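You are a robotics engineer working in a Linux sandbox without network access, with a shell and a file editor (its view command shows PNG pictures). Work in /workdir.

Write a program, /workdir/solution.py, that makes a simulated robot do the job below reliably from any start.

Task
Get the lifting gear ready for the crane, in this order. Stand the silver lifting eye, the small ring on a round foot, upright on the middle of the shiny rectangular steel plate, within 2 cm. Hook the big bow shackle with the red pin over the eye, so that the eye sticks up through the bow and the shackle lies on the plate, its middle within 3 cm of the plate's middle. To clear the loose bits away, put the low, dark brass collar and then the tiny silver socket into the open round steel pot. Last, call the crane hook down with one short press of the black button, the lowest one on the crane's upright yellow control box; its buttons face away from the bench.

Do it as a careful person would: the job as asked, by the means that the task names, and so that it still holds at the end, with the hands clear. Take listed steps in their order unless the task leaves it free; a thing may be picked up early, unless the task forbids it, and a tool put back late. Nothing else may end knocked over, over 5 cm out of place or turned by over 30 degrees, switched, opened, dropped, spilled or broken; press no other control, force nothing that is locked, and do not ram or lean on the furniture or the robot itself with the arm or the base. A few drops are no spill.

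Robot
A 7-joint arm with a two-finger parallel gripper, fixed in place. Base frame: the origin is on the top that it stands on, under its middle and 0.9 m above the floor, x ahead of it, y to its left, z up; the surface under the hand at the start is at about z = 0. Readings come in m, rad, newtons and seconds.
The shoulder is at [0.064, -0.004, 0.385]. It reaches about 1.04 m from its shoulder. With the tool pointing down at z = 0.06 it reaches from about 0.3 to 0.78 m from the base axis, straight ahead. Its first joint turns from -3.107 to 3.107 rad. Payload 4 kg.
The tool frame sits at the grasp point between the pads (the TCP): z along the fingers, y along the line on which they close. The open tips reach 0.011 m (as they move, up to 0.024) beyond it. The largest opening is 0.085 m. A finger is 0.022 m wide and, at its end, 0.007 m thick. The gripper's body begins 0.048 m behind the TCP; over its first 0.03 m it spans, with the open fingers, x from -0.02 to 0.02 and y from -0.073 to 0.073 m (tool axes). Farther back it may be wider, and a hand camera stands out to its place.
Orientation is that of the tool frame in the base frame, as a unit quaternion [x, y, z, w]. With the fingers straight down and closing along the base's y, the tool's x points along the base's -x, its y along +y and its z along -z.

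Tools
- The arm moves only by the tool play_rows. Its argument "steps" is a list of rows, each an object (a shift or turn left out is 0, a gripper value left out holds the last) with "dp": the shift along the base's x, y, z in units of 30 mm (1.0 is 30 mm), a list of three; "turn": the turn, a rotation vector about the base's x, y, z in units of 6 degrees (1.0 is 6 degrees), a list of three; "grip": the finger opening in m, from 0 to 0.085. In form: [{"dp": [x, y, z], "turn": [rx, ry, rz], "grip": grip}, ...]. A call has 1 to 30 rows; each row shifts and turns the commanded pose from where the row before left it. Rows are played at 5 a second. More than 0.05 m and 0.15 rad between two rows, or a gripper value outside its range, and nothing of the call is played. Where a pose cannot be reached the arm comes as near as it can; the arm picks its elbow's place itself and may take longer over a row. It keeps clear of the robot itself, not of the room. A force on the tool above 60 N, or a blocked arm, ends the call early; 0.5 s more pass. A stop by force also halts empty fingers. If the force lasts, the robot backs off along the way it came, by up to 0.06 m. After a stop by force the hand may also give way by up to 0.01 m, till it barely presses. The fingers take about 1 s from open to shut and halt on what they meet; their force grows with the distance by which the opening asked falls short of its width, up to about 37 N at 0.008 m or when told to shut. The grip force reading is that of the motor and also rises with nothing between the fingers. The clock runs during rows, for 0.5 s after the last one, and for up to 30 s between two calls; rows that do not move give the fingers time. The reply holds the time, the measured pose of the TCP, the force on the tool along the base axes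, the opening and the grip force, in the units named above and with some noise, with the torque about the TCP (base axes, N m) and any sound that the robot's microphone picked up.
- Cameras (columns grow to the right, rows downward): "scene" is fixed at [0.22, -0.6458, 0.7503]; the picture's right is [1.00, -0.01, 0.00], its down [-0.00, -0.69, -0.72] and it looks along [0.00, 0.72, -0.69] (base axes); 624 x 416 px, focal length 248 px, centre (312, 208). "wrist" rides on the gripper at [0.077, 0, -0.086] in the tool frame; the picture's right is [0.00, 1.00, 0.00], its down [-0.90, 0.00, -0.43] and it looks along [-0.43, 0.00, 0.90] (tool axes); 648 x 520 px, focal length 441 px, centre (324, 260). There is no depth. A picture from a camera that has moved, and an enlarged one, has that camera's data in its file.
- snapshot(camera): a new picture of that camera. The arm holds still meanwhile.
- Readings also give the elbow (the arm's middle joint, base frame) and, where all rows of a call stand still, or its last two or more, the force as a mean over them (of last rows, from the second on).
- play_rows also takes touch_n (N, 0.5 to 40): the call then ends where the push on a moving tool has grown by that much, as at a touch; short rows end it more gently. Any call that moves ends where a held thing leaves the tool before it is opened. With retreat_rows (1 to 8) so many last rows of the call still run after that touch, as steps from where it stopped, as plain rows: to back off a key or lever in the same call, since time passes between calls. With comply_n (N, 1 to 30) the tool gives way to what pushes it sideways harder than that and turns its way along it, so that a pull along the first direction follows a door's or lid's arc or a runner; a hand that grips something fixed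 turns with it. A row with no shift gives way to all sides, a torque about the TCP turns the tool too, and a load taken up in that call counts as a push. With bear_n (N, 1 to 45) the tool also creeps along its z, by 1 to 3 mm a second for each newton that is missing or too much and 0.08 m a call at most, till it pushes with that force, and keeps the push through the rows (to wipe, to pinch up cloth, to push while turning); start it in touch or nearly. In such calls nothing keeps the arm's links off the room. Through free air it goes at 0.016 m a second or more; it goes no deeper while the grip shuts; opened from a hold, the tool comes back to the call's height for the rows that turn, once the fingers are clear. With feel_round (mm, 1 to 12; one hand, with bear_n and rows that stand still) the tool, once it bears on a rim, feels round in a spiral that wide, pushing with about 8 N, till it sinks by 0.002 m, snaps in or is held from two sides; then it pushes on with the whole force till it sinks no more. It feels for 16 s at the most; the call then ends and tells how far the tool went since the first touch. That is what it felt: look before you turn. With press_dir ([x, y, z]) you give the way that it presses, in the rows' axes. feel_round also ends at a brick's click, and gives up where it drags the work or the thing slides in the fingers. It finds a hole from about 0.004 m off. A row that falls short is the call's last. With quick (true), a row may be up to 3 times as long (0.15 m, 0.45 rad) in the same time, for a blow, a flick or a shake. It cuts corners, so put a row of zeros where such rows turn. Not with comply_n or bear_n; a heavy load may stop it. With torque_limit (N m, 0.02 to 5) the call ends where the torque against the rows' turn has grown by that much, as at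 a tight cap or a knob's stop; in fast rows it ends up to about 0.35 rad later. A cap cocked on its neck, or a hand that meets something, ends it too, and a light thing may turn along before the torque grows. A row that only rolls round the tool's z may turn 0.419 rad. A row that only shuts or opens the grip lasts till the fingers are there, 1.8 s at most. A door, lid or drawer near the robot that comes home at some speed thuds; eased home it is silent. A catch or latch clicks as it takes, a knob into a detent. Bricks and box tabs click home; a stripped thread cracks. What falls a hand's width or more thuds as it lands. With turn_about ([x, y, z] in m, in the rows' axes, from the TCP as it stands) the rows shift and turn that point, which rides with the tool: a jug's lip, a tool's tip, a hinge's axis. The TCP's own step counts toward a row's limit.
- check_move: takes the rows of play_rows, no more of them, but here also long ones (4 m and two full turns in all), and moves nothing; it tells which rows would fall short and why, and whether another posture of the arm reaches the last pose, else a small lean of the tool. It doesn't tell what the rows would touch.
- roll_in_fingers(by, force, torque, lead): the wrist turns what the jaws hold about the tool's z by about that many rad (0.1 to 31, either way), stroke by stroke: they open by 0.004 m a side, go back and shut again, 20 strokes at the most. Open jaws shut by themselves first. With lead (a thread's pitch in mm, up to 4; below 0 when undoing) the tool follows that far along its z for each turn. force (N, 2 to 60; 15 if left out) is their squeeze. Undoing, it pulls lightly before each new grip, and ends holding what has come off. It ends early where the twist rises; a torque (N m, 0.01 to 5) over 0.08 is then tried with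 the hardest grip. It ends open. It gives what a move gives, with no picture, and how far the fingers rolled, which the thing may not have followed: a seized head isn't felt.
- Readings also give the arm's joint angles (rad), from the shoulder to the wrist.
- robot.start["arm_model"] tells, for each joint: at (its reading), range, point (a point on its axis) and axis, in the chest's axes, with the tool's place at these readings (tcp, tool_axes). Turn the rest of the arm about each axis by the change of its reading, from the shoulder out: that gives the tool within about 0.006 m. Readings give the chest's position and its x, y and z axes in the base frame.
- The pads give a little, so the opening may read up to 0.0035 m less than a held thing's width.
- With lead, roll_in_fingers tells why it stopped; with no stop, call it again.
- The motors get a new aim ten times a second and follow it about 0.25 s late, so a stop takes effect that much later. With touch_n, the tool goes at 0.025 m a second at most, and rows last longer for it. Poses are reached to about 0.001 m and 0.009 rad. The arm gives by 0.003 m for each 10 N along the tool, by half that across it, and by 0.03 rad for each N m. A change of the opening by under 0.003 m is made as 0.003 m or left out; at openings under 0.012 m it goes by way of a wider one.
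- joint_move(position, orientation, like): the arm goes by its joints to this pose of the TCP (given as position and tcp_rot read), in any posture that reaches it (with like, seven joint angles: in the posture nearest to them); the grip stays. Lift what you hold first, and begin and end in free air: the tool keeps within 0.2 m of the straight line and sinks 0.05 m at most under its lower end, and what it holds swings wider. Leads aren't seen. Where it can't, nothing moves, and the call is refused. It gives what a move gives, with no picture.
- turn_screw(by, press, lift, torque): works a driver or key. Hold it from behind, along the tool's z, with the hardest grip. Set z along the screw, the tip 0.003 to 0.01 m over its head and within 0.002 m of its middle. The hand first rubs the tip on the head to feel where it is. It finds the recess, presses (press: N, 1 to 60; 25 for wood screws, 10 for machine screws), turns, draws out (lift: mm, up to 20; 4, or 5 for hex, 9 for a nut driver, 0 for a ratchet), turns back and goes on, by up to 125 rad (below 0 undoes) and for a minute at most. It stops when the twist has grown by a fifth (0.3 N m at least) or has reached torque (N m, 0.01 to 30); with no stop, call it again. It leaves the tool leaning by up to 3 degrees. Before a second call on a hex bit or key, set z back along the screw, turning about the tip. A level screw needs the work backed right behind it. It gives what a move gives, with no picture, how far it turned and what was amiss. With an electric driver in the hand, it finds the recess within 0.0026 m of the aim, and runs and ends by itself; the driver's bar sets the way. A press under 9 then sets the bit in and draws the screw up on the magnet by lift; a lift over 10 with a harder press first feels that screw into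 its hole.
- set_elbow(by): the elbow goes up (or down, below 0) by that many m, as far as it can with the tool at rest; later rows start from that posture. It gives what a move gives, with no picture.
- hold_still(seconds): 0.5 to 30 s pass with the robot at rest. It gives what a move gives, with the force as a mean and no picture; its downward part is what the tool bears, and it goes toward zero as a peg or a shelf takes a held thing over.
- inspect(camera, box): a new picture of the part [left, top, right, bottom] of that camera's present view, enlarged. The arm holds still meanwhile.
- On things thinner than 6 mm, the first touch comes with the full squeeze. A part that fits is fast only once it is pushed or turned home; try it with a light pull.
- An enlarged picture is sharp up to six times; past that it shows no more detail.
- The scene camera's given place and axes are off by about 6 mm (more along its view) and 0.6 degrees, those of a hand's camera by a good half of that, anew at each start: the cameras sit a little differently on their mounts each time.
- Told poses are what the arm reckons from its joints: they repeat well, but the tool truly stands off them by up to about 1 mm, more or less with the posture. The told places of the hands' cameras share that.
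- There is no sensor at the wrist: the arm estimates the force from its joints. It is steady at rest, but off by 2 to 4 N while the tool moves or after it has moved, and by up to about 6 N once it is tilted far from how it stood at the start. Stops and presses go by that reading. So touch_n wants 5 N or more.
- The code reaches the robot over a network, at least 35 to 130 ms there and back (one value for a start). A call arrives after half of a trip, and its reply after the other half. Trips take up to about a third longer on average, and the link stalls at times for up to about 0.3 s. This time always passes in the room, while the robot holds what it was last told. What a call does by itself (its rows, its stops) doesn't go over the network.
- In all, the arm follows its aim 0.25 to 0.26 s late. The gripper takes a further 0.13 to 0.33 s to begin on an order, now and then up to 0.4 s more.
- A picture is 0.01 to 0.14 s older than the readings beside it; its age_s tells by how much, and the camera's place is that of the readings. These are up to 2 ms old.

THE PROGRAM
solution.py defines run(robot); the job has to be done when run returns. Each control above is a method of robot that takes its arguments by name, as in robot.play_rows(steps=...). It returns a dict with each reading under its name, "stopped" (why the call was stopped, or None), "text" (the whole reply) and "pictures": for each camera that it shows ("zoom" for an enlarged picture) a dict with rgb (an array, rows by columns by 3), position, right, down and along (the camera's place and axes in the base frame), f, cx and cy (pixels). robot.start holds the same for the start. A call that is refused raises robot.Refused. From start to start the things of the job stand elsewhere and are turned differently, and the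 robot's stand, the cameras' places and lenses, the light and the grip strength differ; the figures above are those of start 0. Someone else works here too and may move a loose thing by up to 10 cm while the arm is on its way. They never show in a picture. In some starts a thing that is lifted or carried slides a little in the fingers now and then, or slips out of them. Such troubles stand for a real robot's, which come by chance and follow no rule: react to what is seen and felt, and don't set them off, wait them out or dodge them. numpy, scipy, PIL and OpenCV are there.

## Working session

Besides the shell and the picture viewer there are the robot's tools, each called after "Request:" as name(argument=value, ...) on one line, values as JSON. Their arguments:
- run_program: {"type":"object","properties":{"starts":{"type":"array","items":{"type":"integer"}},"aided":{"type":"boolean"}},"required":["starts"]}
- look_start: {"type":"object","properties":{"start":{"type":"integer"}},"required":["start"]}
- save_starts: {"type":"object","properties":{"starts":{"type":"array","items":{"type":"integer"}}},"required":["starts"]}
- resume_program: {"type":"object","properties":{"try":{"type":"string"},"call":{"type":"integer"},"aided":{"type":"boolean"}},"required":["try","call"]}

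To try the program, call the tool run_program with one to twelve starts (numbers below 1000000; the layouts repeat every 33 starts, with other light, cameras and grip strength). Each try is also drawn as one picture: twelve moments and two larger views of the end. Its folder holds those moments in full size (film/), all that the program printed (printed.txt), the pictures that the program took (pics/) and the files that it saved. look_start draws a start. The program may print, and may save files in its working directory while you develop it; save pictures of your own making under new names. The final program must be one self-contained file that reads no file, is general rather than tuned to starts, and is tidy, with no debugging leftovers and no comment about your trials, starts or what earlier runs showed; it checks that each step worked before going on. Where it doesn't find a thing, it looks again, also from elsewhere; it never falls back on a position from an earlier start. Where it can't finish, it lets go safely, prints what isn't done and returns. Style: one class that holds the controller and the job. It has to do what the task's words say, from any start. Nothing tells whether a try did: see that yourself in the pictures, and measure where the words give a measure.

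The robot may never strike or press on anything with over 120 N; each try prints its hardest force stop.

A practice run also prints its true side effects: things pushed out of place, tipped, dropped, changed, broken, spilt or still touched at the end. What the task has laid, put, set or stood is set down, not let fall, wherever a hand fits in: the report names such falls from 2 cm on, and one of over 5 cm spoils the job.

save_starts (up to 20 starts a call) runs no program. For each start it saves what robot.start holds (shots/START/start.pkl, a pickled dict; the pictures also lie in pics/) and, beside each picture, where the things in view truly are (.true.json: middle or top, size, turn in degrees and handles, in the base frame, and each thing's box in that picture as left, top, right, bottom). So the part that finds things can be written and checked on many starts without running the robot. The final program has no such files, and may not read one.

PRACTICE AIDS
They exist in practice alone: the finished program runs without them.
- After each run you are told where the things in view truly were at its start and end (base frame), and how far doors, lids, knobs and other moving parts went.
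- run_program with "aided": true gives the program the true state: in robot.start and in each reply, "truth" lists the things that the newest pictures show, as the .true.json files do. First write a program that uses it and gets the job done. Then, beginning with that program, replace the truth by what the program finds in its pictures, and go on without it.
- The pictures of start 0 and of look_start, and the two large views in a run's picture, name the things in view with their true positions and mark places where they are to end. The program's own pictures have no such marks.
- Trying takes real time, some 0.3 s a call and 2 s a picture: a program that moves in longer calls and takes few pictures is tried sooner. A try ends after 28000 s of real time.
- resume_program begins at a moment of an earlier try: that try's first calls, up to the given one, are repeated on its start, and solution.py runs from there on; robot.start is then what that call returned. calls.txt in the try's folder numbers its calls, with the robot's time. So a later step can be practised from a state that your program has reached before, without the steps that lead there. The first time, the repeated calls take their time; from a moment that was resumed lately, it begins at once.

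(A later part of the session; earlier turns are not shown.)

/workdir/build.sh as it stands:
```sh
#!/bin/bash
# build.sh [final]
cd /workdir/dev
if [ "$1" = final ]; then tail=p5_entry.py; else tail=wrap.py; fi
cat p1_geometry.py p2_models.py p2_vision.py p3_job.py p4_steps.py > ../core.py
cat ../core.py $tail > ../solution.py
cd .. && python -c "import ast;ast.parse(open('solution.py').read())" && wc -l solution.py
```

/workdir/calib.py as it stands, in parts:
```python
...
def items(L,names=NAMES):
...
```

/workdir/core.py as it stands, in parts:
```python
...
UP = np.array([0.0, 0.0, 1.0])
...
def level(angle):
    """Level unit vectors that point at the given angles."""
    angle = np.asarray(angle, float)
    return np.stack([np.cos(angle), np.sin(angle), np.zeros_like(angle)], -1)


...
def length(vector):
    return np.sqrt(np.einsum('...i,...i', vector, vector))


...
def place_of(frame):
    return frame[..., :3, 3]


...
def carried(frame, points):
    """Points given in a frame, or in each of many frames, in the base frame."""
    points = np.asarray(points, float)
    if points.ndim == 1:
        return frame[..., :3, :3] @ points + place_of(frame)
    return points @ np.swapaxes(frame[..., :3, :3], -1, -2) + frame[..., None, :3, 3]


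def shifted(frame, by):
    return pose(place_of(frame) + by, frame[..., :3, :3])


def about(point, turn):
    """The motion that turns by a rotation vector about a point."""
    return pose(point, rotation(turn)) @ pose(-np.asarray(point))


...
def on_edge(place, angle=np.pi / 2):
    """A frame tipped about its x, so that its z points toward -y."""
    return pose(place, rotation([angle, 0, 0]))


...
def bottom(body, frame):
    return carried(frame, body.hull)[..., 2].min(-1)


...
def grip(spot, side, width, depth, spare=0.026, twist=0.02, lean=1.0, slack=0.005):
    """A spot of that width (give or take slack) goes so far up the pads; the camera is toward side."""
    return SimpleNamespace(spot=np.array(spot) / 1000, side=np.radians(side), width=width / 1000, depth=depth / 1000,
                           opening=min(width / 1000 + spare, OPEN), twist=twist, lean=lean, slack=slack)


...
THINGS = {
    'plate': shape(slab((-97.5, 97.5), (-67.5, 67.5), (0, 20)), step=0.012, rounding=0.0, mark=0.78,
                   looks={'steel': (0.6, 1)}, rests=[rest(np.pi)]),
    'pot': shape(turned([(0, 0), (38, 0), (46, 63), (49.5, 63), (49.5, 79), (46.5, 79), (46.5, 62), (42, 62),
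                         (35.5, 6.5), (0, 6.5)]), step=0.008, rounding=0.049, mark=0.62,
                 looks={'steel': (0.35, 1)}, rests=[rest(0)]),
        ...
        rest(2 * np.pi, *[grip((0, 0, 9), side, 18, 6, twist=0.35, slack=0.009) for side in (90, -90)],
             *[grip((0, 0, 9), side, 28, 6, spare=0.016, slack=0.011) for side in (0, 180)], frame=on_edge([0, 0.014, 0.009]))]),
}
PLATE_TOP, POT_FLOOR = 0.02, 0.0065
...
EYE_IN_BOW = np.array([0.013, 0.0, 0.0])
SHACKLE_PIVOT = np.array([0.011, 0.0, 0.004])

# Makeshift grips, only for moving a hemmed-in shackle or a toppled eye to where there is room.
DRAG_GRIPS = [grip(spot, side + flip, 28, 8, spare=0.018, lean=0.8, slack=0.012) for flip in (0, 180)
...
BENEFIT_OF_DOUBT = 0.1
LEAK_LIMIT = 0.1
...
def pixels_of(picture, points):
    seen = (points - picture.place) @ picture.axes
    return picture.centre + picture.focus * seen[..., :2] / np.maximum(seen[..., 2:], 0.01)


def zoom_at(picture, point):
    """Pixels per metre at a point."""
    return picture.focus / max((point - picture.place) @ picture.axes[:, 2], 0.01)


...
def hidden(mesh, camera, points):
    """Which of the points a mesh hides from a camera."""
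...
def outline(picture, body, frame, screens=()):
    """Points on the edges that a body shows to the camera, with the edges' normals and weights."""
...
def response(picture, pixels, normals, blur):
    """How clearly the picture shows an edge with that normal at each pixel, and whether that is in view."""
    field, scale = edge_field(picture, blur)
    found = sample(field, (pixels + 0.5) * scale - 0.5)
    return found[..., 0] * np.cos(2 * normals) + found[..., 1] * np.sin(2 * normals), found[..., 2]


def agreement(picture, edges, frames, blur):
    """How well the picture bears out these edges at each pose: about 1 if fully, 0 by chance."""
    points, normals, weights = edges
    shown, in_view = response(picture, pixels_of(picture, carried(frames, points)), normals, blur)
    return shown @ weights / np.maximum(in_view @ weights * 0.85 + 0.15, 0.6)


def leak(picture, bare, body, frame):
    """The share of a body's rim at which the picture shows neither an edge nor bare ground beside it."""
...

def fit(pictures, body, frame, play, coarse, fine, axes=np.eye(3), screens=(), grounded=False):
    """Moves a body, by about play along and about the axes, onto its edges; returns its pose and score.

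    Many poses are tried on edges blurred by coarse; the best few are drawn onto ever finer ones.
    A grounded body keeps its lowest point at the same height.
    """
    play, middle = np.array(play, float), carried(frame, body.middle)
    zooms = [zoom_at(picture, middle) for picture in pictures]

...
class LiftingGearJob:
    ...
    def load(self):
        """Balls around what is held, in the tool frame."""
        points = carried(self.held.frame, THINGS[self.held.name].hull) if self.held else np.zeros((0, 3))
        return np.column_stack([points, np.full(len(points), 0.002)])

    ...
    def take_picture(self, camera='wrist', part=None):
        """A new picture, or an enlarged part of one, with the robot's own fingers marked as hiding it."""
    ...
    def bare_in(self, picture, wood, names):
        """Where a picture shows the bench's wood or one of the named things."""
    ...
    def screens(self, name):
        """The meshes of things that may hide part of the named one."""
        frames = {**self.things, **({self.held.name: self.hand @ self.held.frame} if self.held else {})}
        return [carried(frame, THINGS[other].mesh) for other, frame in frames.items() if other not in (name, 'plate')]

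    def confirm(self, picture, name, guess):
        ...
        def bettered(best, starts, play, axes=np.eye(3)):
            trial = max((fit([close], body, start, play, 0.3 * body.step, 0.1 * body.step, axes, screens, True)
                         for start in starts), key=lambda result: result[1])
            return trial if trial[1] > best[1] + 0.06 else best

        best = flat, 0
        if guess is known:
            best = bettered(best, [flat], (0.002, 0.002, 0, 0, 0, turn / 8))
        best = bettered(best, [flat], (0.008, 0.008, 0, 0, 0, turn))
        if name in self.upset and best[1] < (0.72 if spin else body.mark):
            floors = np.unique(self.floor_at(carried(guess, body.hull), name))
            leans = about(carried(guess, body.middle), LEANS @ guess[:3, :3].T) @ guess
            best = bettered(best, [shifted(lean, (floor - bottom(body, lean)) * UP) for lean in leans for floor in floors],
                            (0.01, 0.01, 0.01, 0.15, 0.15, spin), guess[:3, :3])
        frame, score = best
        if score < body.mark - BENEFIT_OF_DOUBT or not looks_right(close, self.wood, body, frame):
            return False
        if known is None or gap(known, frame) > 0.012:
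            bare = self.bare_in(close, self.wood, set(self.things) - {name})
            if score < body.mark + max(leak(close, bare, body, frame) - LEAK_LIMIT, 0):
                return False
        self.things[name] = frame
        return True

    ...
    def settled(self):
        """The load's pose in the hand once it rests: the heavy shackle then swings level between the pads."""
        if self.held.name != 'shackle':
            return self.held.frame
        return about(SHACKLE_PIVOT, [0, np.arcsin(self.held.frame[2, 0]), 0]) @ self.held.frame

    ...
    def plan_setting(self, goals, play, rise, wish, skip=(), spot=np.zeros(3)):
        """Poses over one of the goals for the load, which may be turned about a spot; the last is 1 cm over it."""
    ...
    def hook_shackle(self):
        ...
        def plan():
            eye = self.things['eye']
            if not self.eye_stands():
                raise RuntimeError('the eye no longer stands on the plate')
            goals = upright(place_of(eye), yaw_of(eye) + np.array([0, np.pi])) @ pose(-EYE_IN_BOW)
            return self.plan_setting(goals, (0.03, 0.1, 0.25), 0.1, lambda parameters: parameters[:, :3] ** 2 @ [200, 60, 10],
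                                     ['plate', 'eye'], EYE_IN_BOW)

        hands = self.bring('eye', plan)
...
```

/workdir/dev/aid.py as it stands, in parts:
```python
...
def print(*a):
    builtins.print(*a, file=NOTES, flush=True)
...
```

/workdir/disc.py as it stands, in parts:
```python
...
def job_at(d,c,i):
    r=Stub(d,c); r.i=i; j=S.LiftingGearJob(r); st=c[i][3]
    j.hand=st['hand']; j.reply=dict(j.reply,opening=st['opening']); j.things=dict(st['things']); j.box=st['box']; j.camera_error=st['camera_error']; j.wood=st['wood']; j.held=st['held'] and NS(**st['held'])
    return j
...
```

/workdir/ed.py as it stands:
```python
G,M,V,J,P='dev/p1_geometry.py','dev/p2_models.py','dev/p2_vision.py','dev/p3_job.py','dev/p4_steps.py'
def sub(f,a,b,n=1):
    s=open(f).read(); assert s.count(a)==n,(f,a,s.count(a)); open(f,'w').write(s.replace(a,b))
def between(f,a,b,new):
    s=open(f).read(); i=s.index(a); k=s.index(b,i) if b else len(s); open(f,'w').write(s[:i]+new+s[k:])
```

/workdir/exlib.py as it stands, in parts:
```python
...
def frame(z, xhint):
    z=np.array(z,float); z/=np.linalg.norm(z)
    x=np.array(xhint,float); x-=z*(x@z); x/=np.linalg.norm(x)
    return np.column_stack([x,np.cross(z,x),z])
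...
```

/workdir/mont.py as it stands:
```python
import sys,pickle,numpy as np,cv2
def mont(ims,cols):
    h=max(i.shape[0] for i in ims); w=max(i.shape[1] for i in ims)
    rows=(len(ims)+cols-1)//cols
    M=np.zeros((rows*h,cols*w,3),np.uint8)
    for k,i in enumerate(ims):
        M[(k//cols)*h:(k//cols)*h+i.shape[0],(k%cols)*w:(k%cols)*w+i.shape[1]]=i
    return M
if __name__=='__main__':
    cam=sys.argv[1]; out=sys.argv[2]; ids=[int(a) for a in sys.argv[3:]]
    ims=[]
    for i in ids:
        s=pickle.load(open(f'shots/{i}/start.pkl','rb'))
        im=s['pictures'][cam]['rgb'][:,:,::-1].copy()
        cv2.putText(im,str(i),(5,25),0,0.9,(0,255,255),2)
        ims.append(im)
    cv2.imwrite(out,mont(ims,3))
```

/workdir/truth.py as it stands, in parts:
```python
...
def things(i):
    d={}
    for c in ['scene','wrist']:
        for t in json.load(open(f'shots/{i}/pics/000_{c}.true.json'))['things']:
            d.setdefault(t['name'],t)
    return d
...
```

View /workdir/view/m.png

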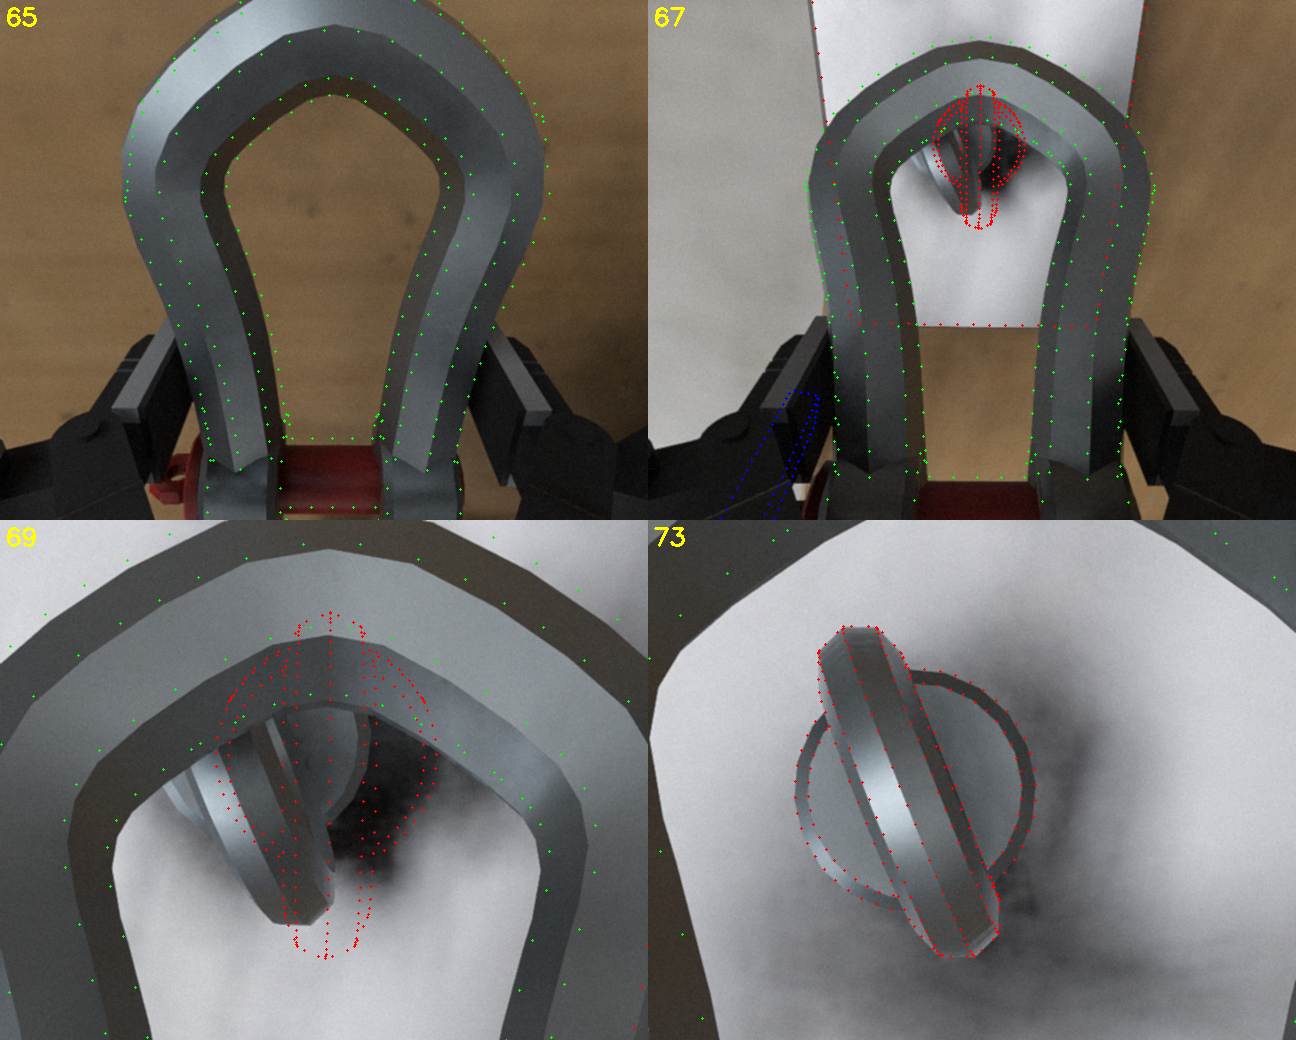

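```bash
cd /workdir; export OMP_NUM_THREADS=1 OPENBLAS_NUM_THREADS=1; cat > bor.py <<'E'
import sys,re; sys.path.insert(0,'/workdir')
from disc import *
from core import *
def borrowed(picture, body, frame, other, there):
    points, normals, weights = outline(picture, body, frame)
    others, across, _ = outline(picture, other, there)
    apart = pixels_of(picture, carried(frame, points))[:, None] - pixels_of(picture, carried(there, others))
    apart /= zoom_at(picture, place_of(frame))
    along = ((abs((apart * level(across)[:, :2]).sum(-1)) < 0.003) & (length(apart) < 0.003 + other.step / 2)
             & (np.cos(2 * (normals[:, None] - across)) > 0.8))
    return weights @ along.any(1)
for d in sorted(sum([glob.glob(f'runs/{a}*') for a in sys.argv[1:]],[])):
    d,c=load(d)
    for l in open(d+'/notes.txt'):
        m=re.match(r' *(\d+) .*confirm (\w+) True ([-\d./]+) +leak (\S+) err \[(.*)\].*tilt (\d+)/(\d+)',l)
        if not m: continue
        i=int(m[1]); n=m[2]
        if c[i][0]!='inspect' or i+1>=len(c): continue
        j=job_at(d,c,i); p=j.take_picture(part=[1]); f=c[i+1][3]['things'].get(n)
        if f is None: continue
        b={o:round(borrowed(p,THINGS[n],f,THINGS[o],t),2) for o,t in j.things.items() if o!=n}
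        e=np.linalg.norm([int(x) for x in m[5].split(',')])
        if e>15 or sum(b.values())>0.1: print(d[5:],i,n,'TRUE ' if e<15 else 'false',max(map(float,m[3].split('/'))),m[4],m[6],{k:float(v) for k,v in b.items() if v},flush=True)
E
python bor.py 016 017 018 019 020 021
```

```text
016_start1 162 socket TRUE  0.71 0.00 90 {'pot': 0.18, 'collar': 0.27}
016_start2 224 socket false 0.61 0.00 90 {'pot': 0.1, 'collar': 0.3}
016_start3 173 socket TRUE  0.68 0.00 90 {'pot': 0.18, 'collar': 0.17}
017_start5 140 socket TRUE  0.7 0.00 90 {'pot': 0.18}
018_start0 169 socket TRUE  0.69 0.00 90 {'pot': 0.22}Traceback (most recent call last):
  File "/workdir/bor.py", line 13, in <module>
    d,c=load(d)
        ~~~~^^^
  File "/workdir/rl.py", line 7, in load
    calls=pickle.load(open(d+'/log.pkl','rb')); return d,calls
                      ~~~~^^^^^^^^^^^^^^^^^^^
FileNotFoundError: [Errno 2] No such file or directory: 'runs/019_start13/log.pkl'
```

```bash
cd /workdir; export OMP_NUM_THREADS=1 OPENBLAS_NUM_THREADS=1; python bor.py 020 021 2>&1 | cut -c1-150 | head -70
```

```text
020_start114 150 socket TRUE  0.72 0.00 86 {'pot': 0.18, 'collar': 0.05}
020_start125 145 socket TRUE  0.73 0.00 89 {'pot': 0.17, 'collar': 0.21}
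020_start131 176 socket TRUE  0.73 0.00 90 {'pot': 0.13, 'collar': 0.18}
021_start100 149 socket false 0.7 0.00 98 {'plate': 0.5}
021_start100 180 socket false 0.57 0.00 90 {'plate': 0.07, 'eye': 0.39, 'shackle': 0.28}
021_start100 186 socket false 0.64 0.00 88 {'plate': 0.5}
021_start100 237 socket false 0.65 0.00 82 {'plate': 0.13, 'shackle': 0.16}
021_start100 306 socket false 0.59 0.00 98 {'plate': 0.22, 'shackle': 0.06}
021_start100 312 socket false 0.58 0.00 118 {'shackle': 0.41}
021_start143 138 socket false 0.58 0.00 0 {'pot': 0.02}
```

```bash
cd /workdir; export OMP_NUM_THREADS=1 OPENBLAS_NUM_THREADS=1; cat > bor.py <<'E'
import sys,re; sys.path.insert(0,'/workdir')
from disc import *
from core import *
def own_agreement(picture, body, frame, screens, others):
    points, normals, weights = outline(picture, body, frame, screens)
    pixels, zoom = pixels_of(picture, carried(frame, points)), zoom_at(picture, carried(frame, body.middle))
    for other, there in others:
        theirs, across, _ = outline(picture, other, there)
        apart = (pixels[:, None] - pixels_of(picture, carried(there, theirs))) / zoom
        shared = ((abs((apart * level(across)[:, :2]).sum(-1)) < 0.003) & (length(apart) < 0.003 + other.step / 2)
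                  & (np.cos(2 * (normals[:, None] - across)) > 0.8))
        weights[shared.any(1)] = 0
    return agreement(picture, (points, normals, weights), frame, 0.1 * body.step * zoom)
for d in sorted(sum([glob.glob(f'runs/{a}*') for a in sys.argv[1:]],[])):
    if not os.path.exists(d+'/log.pkl'): continue
    d,c=load(d)
    for l in open(d+'/notes.txt'):
        m=re.match(r' *(\d+) .*confirm (\w+) True ([-\d./]+) +leak (\S+) err \[(.*)\].*tilt (\d+)/(\d+)',l)
        if not m: continue
        i=int(m[1]); n=m[2]
        if c[i][0]!='inspect' or i+1>=len(c): continue
        j=job_at(d,c,i); p=j.take_picture(part=[1]); f=c[i+1][3]['things'].get(n)
        if f is None: continue
        a=own_agreement(p,THINGS[n],f,j.screens(n),[])
        b=own_agreement(p,THINGS[n],f,j.screens(n),[(THINGS[o],t) for o,t in j.things.items() if o!=n])
        e=np.linalg.norm([int(x) for x in m[5].split(',')])
        if e>15 or a-b>0.02: print(d[5:],i,n,'TRUE ' if e<15 else 'false',max(map(float,m[3].split('/'))),m[4],m[6],'%.2f -> %.2f'%(a,b),flush=True)
E
python bor.py 016 017 018 019 020 021 | cut -c1-120
```

```text
016_start2 224 socket false 0.61 0.00 90 0.62 -> 0.38
018_start0 169 socket TRUE  0.69 0.00 90 0.69 -> 0.61
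020_start114 150 socket TRUE  0.72 0.00 86 0.63 -> 0.60
020_start131 176 socket TRUE  0.73 0.00 90 0.73 -> 0.70
021_start100 149 socket false 0.7 0.00 98 0.60 -> 0.22
021_start100 180 socket false 0.57 0.00 90 0.60 -> -0.00
021_start100 186 socket false 0.64 0.00 88 0.51 -> 0.02
021_start100 237 socket false 0.65 0.00 82 0.65 -> 0.69
021_start100 306 socket false 0.59 0.00 98 0.59 -> 0.51
021_start100 312 socket false 0.58 0.00 118 0.58 -> 0.13
021_start143 138 socket false 0.58 0.00 0 0.57 -> 0.57
```

```bash
cd /workdir; python rl.py 021_start100 237 306
```

```text
(no output)
```

View /workdir/view/m.png

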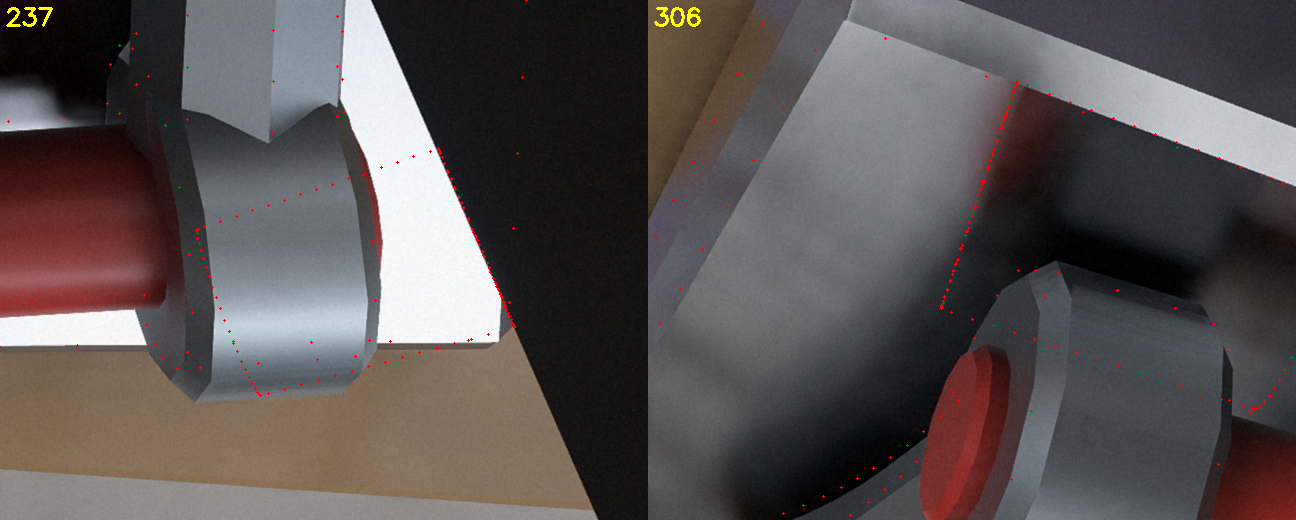

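```bash
cd /workdir; export OMP_NUM_THREADS=1 OPENBLAS_NUM_THREADS=1; python - <<'E'
s=open('bor.py').read()
s=s.replace("    return agreement(picture, (points, normals, weights), frame, 0.1 * body.step * zoom)","    shown,iv=response(picture,pixels,normals,0.1*body.step*zoom)\n    return agreement(picture, (points, normals, weights), frame, 0.1 * body.step * zoom), weights.sum(), iv@weights, shown@weights")
s=s.replace("if e>15 or a-b>0.02:","if e>15 or b[2]<0.8:").replace("'%.2f -> %.2f'%(a,b)","'%.2f -> %.2f share %.2f inview %.2f raw %.2f'%(a[0],*b)")
open('bor.py','w').write(s)
E
python bor.py 016 017 018 019 020 021 | cut -c1-120
```

```text
016_start1 162 socket TRUE  0.71 0.00 90 0.64 -> 0.74 share 0.55 inview 0.55 raw 0.45
016_start2 224 socket false 0.61 0.00 90 0.62 -> 0.38 share 0.37 inview 0.37 raw 0.23
016_start3 173 socket TRUE  0.68 0.00 90 0.68 -> 0.71 share 0.61 inview 0.61 raw 0.48
016_start7 56 plate TRUE  0.92 0.00 0 -0.00 -> -0.00 share 1.00 inview 0.00 raw -0.00
017_start20 14 pot TRUE  0.71 0.00 0 0.71 -> 0.71 share 1.00 inview 0.76 raw 0.56
018_start0 169 socket TRUE  0.69 0.00 90 0.69 -> 0.61 share 0.78 inview 0.78 raw 0.49
018_start30 143 socket TRUE  0.73 0.00 93 0.63 -> 0.63 share 0.78 inview 0.78 raw 0.52
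020_start100 15 collar TRUE  0.82 0.00 0 0.82 -> 0.82 share 1.00 inview 0.76 raw 0.65
020_start114 150 socket TRUE  0.72 0.00 86 0.63 -> 0.60 share 0.77 inview 0.77 raw 0.48
020_start125 145 socket TRUE  0.73 0.00 89 0.65 -> 0.66 share 0.62 inview 0.62 raw 0.44
020_start128 14 pot TRUE  0.8 0.02 0 0.80 -> 0.80 share 1.00 inview 0.79 raw 0.66
020_start131 13 plate TRUE  0.81 0.02 0 0.81 -> 0.81 share 1.00 inview 0.65 raw 0.56
020_start131 176 socket TRUE  0.73 0.00 90 0.73 -> 0.70 share 0.69 inview 0.69 raw 0.51
021_start100 149 socket false 0.7 0.00 98 0.60 -> 0.22 share 0.50 inview 0.50 raw 0.13
021_start100 180 socket false 0.57 0.00 90 0.60 -> -0.00 share 0.00 inview 0.00 raw -0.00
021_start100 186 socket false 0.64 0.00 88 0.51 -> 0.02 share 0.50 inview 0.50 raw 0.01
021_start100 237 socket false 0.65 0.00 82 0.65 -> 0.69 share 0.56 inview 0.56 raw 0.43
021_start100 306 socket false 0.59 0.00 98 0.59 -> 0.51 share 0.72 inview 0.63 raw 0.35
021_start100 312 socket false 0.58 0.00 118 0.58 -> 0.13 share 0.22 inview 0.22 raw 0.08
021_start137 14 plate TRUE  0.88 0.00 0 0.88 -> 0.88 share 1.00 inview 0.72 raw 0.68
021_start139 24 pot TRUE  0.66 0.02 0 0.66 -> 0.66 share 1.00 inview 0.68 raw 0.49
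021_start143 138 socket false 0.58 0.00 0 0.57 -> 0.57 share 0.72 inview 0.72 raw 0.43
021_start160 23 pot TRUE  0.84 0.00 0 0.84 -> 0.84 share 1.00 inview 0.80 raw 0.69
```

```bash
cd /workdir; python - <<'E'
from ed import *
sub(V,'''def fit(pictures, body''','''def own_agreement(picture, body, frame, others):
    """The agreement of a body's edges if those behind or along the other (body, frame) pairs count for nothing."""
    points, normals, weights = outline(picture, body, frame)
    points, zoom = carried(frame, points), zoom_at(picture, place_of(frame))
    pixels = pixels_of(picture, points)
    shown, in_view = response(picture, pixels, normals, 0.1 * body.step * zoom)
    for other, there in others:
        theirs, across, _ = outline(picture, other, there)
        apart = (pixels[:, None] - pixels_of(picture, carried(there, theirs))) / zoom
        shared = ((abs((apart * level(across)[:, :2]).sum(-1)) < 0.003) & (length(apart) < 0.003 + other.step / 2)
                  & (np.cos(2 * (normals[:, None] - across)) > 0.8))
        shown[shared.any(1) | hidden(carried(there, other.mesh), picture.place, points)] = 0
    return shown @ weights / max(in_view @ weights, 0.6)


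def fit(pictures, body''')
sub(J,'''            bare = self.bare_in(close, self.wood, set(self.things) - {name})
            if score < body.mark + max(leak(close, bare, body, frame) - LEAK_LIMIT, 0):
                return False
''','''            others = [other for other in self.things if other != name]
            unexplained = leak(close, self.bare_in(close, self.wood, others), body, frame)
            own = own_agreement(close, body, frame, [(THINGS[other], self.things[other]) for other in others])
            if min(score - max(unexplained - LEAK_LIMIT, 0), own + BENEFIT_OF_DOUBT) < body.mark:
                return False
''')
sub(J,'''        """Balls around what is held, in the tool frame."""
        points = carried(self.held.frame, THINGS[self.held.name].hull) if self.held else np.zeros((0, 3))
''','''        """Balls around what is held, in the tool frame; the heavy shackle needs room to droop in as well."""
        if not self.held:
            return np.zeros((0, 4))
        frames = [self.held.frame] + [self.settled() @ SHACKLE_DROOP] * (self.held.name == 'shackle')
        points = carried(np.array(frames), THINGS[self.held.name].hull).reshape(-1, 3)
''')
sub(M,'''SHACKLE_PIVOT = np.array([0.011, 0.0, 0.004])
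''','''SHACKLE_PIVOT = np.array([0.011, 0.0, 0.004])
SHACKLE_DROOP = about([-0.026, 0.0, 0.0165], [0, 0.6, 0])
''')
sub(P,'''            return self.plan_setting(goals, (0.03, 0.1, 0.25), 0.1, lambda parameters: parameters[:, :3] ** 2 @ [200, 60, 10],
                                     ['plate', 'eye'], EYE_IN_BOW)
''','''            return self.plan_setting(goals, (0.03, 0.1, 0.25), 0.13,
                                     lambda parameters: parameters[:, :3] ** 2 @ [200, 60, 10],
                                     ['plate', 'eye'], EYE_IN_BOW)
''')
E
./build.sh; export OMP_NUM_THREADS=1 OPENBLAS_NUM_THREADS=1; python - <<'E'
from rl import *
from core import *
d,c=load('021_start139')
for i in (66,70,94,100):
    h=c[i][3]['held']; 
    fr=h['frame']; st=about(SHACKLE_PIVOT,[0,np.arcsin(fr[2,0]),0])@fr
    hand=c[i][3]['hand']; hull=THINGS['shackle'].hull
    print(i,np.round(carried(hand@fr,hull)[:,2].min(),3),np.round(carried(hand@st,hull)[:,2].min(),3),np.round(carried(hand@st@SHACKLE_DROOP,hull)[:,2].min(),3), np.round(place_of(st),3))
E
cat kin.py | head -70
```

```text
1623 solution.py
66 0.093 0.093 0.05 [0.025 0.    0.017]
70 0.082 0.115 0.072 [ 0.028 -0.     0.02 ]
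94 0.058 0.091 0.049 [ 0.027 -0.001  0.019]
100 0.055 0.086 0.044 [ 0.031 -0.     0.021]
"""Kinematic mock: runs the job with the truth in place of vision."""
import sys,pickle,time,traceback,numpy as np,cv2
from types import SimpleNamespace
from scipy.spatial.transform import Rotation
import core as S, boxtruth as B
NAMES = {'plate': 'jig plate', 'eye': 'lifting eye', 'shackle': 'big bow shackle', 'pot': 'oil pot', 'collar': 'brass collar', 'socket': 'socket'}
def world(i):
    T={}
    for j in B.IDS:
        if j%33==i%33: T.update(B.truth(j))
    W={n:S.upright(np.array(T[m]['centre'])*[1,1,0],np.radians(T[m]['yaw'])) for n,m in NAMES.items() if m in T}
    o,a=B.box(i)
    return W,S.upright(o,a)
class Robot:
    class Refused(Exception): pass
    def __init__(s,i):
        s.start=pickle.load(open(f'shots/{i}/start.pkl','rb')); s.r=dict(s.start); s.rows=0; s.width=None
    def play_rows(s,steps,**k):
        h=s.job.hand; H=[]
        for r in steps:
            assert S.length(np.array(r.get('dp',[0,0,0.])))*0.03<=0.05 and S.length(np.array(r.get('turn',[0,0,0.])))*np.radians(6)<=0.15,r
            h=S.pose(S.place_of(h)+np.array(r.get('dp',[0,0,0]))*0.03,S.rotation(np.array(r.get('turn',[0,0,0]))*np.radians(6))@h[:3,:3]); H.append(h)
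            if 'grip' in r: s.r['opening']=max(r['grip'],s.width or 0) if r['grip']==0 else r['grip']
        s.rows+=len(steps)+3
        a,p=S.postures(s.job.arm,np.array(s.r['joint angles'])[None],np.array(H+H[-1:])[None])
        s.r=dict(s.r,position=S.place_of(h),tcp_rot=Rotation.from_matrix(h[:3,:3]).as_quat(),**{'joint angles':a[0,-1]},heard='click',stopped=None)
        return s.r
    def hold_still(s,seconds): return s.r
class Job(S.LiftingGearJob):
    def setup(s,i):
        s.W,s.B=world(i); s.robot.job=s; s.notes=[]
    def get_bearings(s):
        s.set_fingers(S.OPEN); s.box=s.B; s.wood=1; s.things=dict(s.W)
        blocks=[S.block(s.box,(0.14,0.4),(0.44,0.77),(-1,1)),S.block(s.box,(-0.03,0.05),(0.73,0.81),(-1,1))]
        d=np.minimum(*[b(S.GROUND) for b in blocks]); tall=S.block(s.box,(0.185,0.355),(0.485,0.725),(-1,1))(S.GROUND)
        s.clutter=np.float32(np.dstack([d,d,d,tall]))
        s.draw_in()
    def draw_in(s):
        drawn_in=S.to_polar(s.hand); drawn_in[1:3]=0.3,0.29
        H=S.between(S.to_polar(s.hand),drawn_in,8); a,p=S.postures(s.arm,np.array(s.reply['joint angles'])[None],H[None])
        e,c=s.strain(H,a[0],p[0],S.OPEN)
        if e.max()>0 or c.max()>0: s.notes.append('DRAW-IN %.3f %.2f'%(e.max(),c.max()))
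        s.slide(*H,step=0.035)
    def take_picture(s,*a): return None
    def see(s,*names,picture=None):
        for n in names: s.things[n]=s.W[n]
        return list(names)
    def seek(s,names,around): s.see(*names)
    def confirm(s,*a): return True
    def inspect_load(s): pass
    def close_in(s,*a):
        r=super().close_in(*a); s.robot.width=r and r[0].width; return r
    def grasp(s,name,grips=None):
        try: return super().grasp(name,grips)
        finally: s.robot.width=None
    def lower(s,*l): s.slide(S.shifted(l[-1],-0.01*S.UP)); return 0
    def let_go(s,*a):
        n=s.held.name
        if n in ('collar','socket'): s.notes.append('%s fall %.0f off %.0f lean %.0f'%(n[0],1000*(S.carried(s.hand,s.load[:,:3])[:,2].min()-S.POT_FLOOR),1000*S.gap(s.hand@s.held.frame,s.things['pot' if n=='collar' else 'collar']),np.degrees(np.arccos(-s.hand[2,2]))))
        super().let_go(*a); s.W[n]=s.things[n]
    def choose(s,*a,**k):
        r=super().choose(*a,**k); who=traceback.extract_stack()[-2].name
        if r is None: s.notes.append('no '+who)
        return r
    def route(s,g):
        r=super().route(g)
        if r is None: s.notes.append('no route '+'/'.join(f.name for f in traceback.extract_stack()[-4:-2]))
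        return r
    def call_hook(s):
        sight=s.box[:3,:3]@S.unit(np.array([1,0.5,-0.4]))
```

```bash
cd /workdir; export OMP_NUM_THREADS=1 OPENBLAS_NUM_THREADS=1; (python kin.py $(seq 0 16) > o1.txt 2>&1 &) ; python kin.py $(seq 17 32) > o2.txt 2>&1; sleep 20; cat o1.txt o2.txt | cut -c1-200
```

```text
0 cpu 17 t 162 ['no plan_grasp', 'DRAG', 'c fall 19 off 16 lean 12', 's fall 10 off 24 lean 14']
1 cpu 11 t 148 ['DRAW-IN 0.000 0.01', 'c fall 20 off 17 lean 15', 's fall 9 off 26 lean 14']
2 cpu 11 t 128 ['c fall 20 off 17 lean 16', 's fall 10 off 21 lean 15']
3 cpu 11 t 146 ['c fall 26 off 15 lean 22', 's fall 26 off 24 lean 18']
4 cpu 15 t 159 ['no plan_grasp', 'DRAG', 'c fall 27 off 26 lean 34', 's fall 24 off 16 lean 33']
5 cpu 11 t 142 ['DRAW-IN 0.019 4.59', 'c fall 23 off 18 lean 28', 's fall 17 off 14 lean 26']
6 cpu 12 t 136 ['DRAW-IN 0.000 0.78', 'c fall 22 off 18 lean 26', 's fall 15 off 14 lean 24']
7 cpu 13 t 130 ['c fall 19 off 15 lean 16', 's fall 12 off 26 lean 14']
8 cpu 13 t 142 ['c fall 26 off 20 lean 35', 's fall 21 off 13 lean 29']
9 cpu 13 t 136 ['DRAW-IN 0.000 0.29', 'c fall 19 off 14 lean 9', 's fall 6 off 32 lean 10']
10 cpu 12 t 142 ['c fall 28 off 18 lean 34', 's fall 20 off 12 lean 31']
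11 cpu 13 t 139 ['c fall 20 off 17 lean 19', 's fall 13 off 11 lean 17']
12 cpu 13 t 128 ['c fall 20 off 16 lean 13', 's fall 11 off 31 lean 3']
13 cpu 13 t 127 ['DRAW-IN 0.006 1.41', 'c fall 28 off 22 lean 36', 's fall 27 off 27 lean 28']
14 cpu 13 t 144 ['DRAW-IN 0.048 10.91', 'c fall 34 off 16 lean 39', 's fall 27 off 3 lean 33']
15 cpu 25 t 152 ['c fall 17 off 20 lean 17', 's fall 8 off 28 lean 8']
17 cpu 12 t 147 ['c fall 19 off 16 lean 11', 's fall 7 off 33 lean 9']
18 cpu 11 t 135 ['c fall 19 off 16 lean 13', 's fall 10 off 27 lean 9']
19 cpu 16 t 158 ['no plan_grasp', 'DRAG', 'c fall 19 off 16 lean 15', 's fall 7 off 33 lean 10']
20 cpu 12 t 135 ['DRAW-IN 0.006 1.98', 'c fall 14 off 12 lean 2', 's fall 8 off 32 lean 11']
21 cpu 11 t 129 ['DRAW-IN 0.001 0.88', 'c fall 19 off 14 lean 9', 's fall 7 off 21 lean 9']
22 cpu 11 t 128 ['DRAW-IN 0.000 0.00', 'c fall 21 off 19 lean 24', 's fall 21 off 26 lean 17']
23 cpu 11 t 143 ['c fall 26 off 21 lean 31', 's fall 30 off 26 lean 27']
24 cpu 12 t 134 ['c fall 17 off 12 lean 1', 's fall 7 off 37 lean 9']
25 cpu 13 t 141 ['c fall 19 off 15 lean 11', 's fall 10 off 25 lean 12']
26 cpu 13 t 125 ['c fall 19 off 15 lean 11', 's fall 10 off 30 lean 8']
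27 cpu 13 t 138 ['DRAW-IN 0.000 0.00', 'c fall 25 off 20 lean 32', 's fall 20 off 16 lean 28']
28 cpu 12 t 117 ['DRAW-IN 0.006 1.48', 'c fall 17 off 15 lean 8', 's fall 7 off 32 lean 10']
29 cpu 13 t 137 ['DRAW-IN 0.000 0.00', 'c fall 19 off 12 lean 7', 's fall 8 off 31 lean 14']
30 cpu 13 t 141 ['DRAW-IN 0.021 3.81', 'c fall 18 off 21 lean 18', 's fall 16 off 28 lean 11']
31 cpu 12 t 123 ['c fall 31 off 19 lean 36', 's fall 24 off 20 lean 36']
32 cpu 18 t 147 ['no plan_grasp', 'DRAG', 'c fall 20 off 17 lean 18', 's fall 13 off 27 lean 17']
```

```bash
cd /workdir; tail -n 2 o1.txt | cut -c1-200; grep -c "own_agreement\|SHACKLE_DROOP" solution.py; tail -n 3 solution.py; awk 'length>120{print FILENAME": "FNR": "length}' dev/p*.py; ls runs | sed 's/.*start//' | awk '{c[$1%33]++} END{for(i=0;i<33;i++) printf "%d:%d ", i, c[i]; print ""}'
```

```text
15 cpu 25 t 152 ['c fall 17 off 20 lean 17', 's fall 8 off 28 lean 8']
16 cpu 13 t 135 ['c fall 22 off 19 lean 26', 's fall 16 off 10 lean 26']
4
    finally:
        job.note('END', [d for _, d, _ in job.steps()])
        pickle.dump(rec.calls, open('log.pkl', 'wb'))
dev/p2_models.py: 144: 129
dev/p3_job.py: 306: 123
dev/probe.py: 9: 139
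dev/probe.py: 14: 173
dev/probe.py: 23: 165
dev/probe.py: 30: 165
dev/probe.py: 31: 175
0:4 1:6 2:4 3:2 4:3 5:5 6:1 7:3 8:2 9:2 10:3 11:6 12:1 13:4 14:2 15:1 16:1 17:1 18:1 19:2 20:1 21:1 22:1 23:1 24:1 25:2 26:1 27:2 28:3 29:2 30:1 31:1 32:5 
```

```bash
cd /workdir; python - <<'E'
from ed import *
sub(M,'''             *[grip((0, 0, 9), side, 28, 6, spare=0.016, slack=0.011) for side in (0, 180)], frame=on_edge([0, 0.014, 0.009]))]),''',
'''             *[grip((0, 0, 9), side, 28, 6, spare=0.016, slack=0.011) for side in (0, 180)],
             frame=on_edge([0, 0.014, 0.009]))]),''')
sub(J,'''            best = bettered(best, [shifted(lean, (floor - bottom(body, lean)) * UP) for lean in leans for floor in floors],
                            (0.01, 0.01, 0.01, 0.15, 0.15, spin), guess[:3, :3])
''','''            starts = [shifted(lean, (floor - bottom(body, lean)) * UP) for lean in leans for floor in floors]
            best = bettered(best, starts, (0.01, 0.01, 0.01, 0.15, 0.15, spin), guess[:3, :3])
''')
E
./build.sh; cat an.py
```

```text
1624 solution.py
"""Prints the unusual lines of the runs' notes."""
import sys,re,glob
for d in sorted(sum([glob.glob(f'runs/{a}*') for a in sys.argv[1:]],[]),key=lambda s:(s.split('_')[0],int(s.split('start')[1]))):
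    L=open(d+'/notes.txt').read().split('\n'); out=[]
    for l in L:
        m=re.search(r'err \[(.*?)\]',l); big=m and max(abs(int(x)) for x in m.group(1).split(','))>4
        if re.search(r'SETBACK|NO PLAN|TRAVEL|REFUSED|Error|seek ..\w+..$|draw_out|put_aside|hidden|END',l) or ('MOVED' in l and not re.search(r'(collar|socket).*, (1\d|2\d)\] ',l.split(']',1)[-1] and l) ) or ('stopped' in l and 'changed by' not in l) or ('False' in l and not big) or ('False' not in l and big):
            out.append(re.sub(r' c\d+ +',' ',l).replace('np.','').replace('True_','T').strip()[:130])
    print('==',d[5:]); 
    if len(out)>26: out=out[:22]+['...%d more'%(len(out)-25)]+out[-3:]
    print('\n'.join(out))
```

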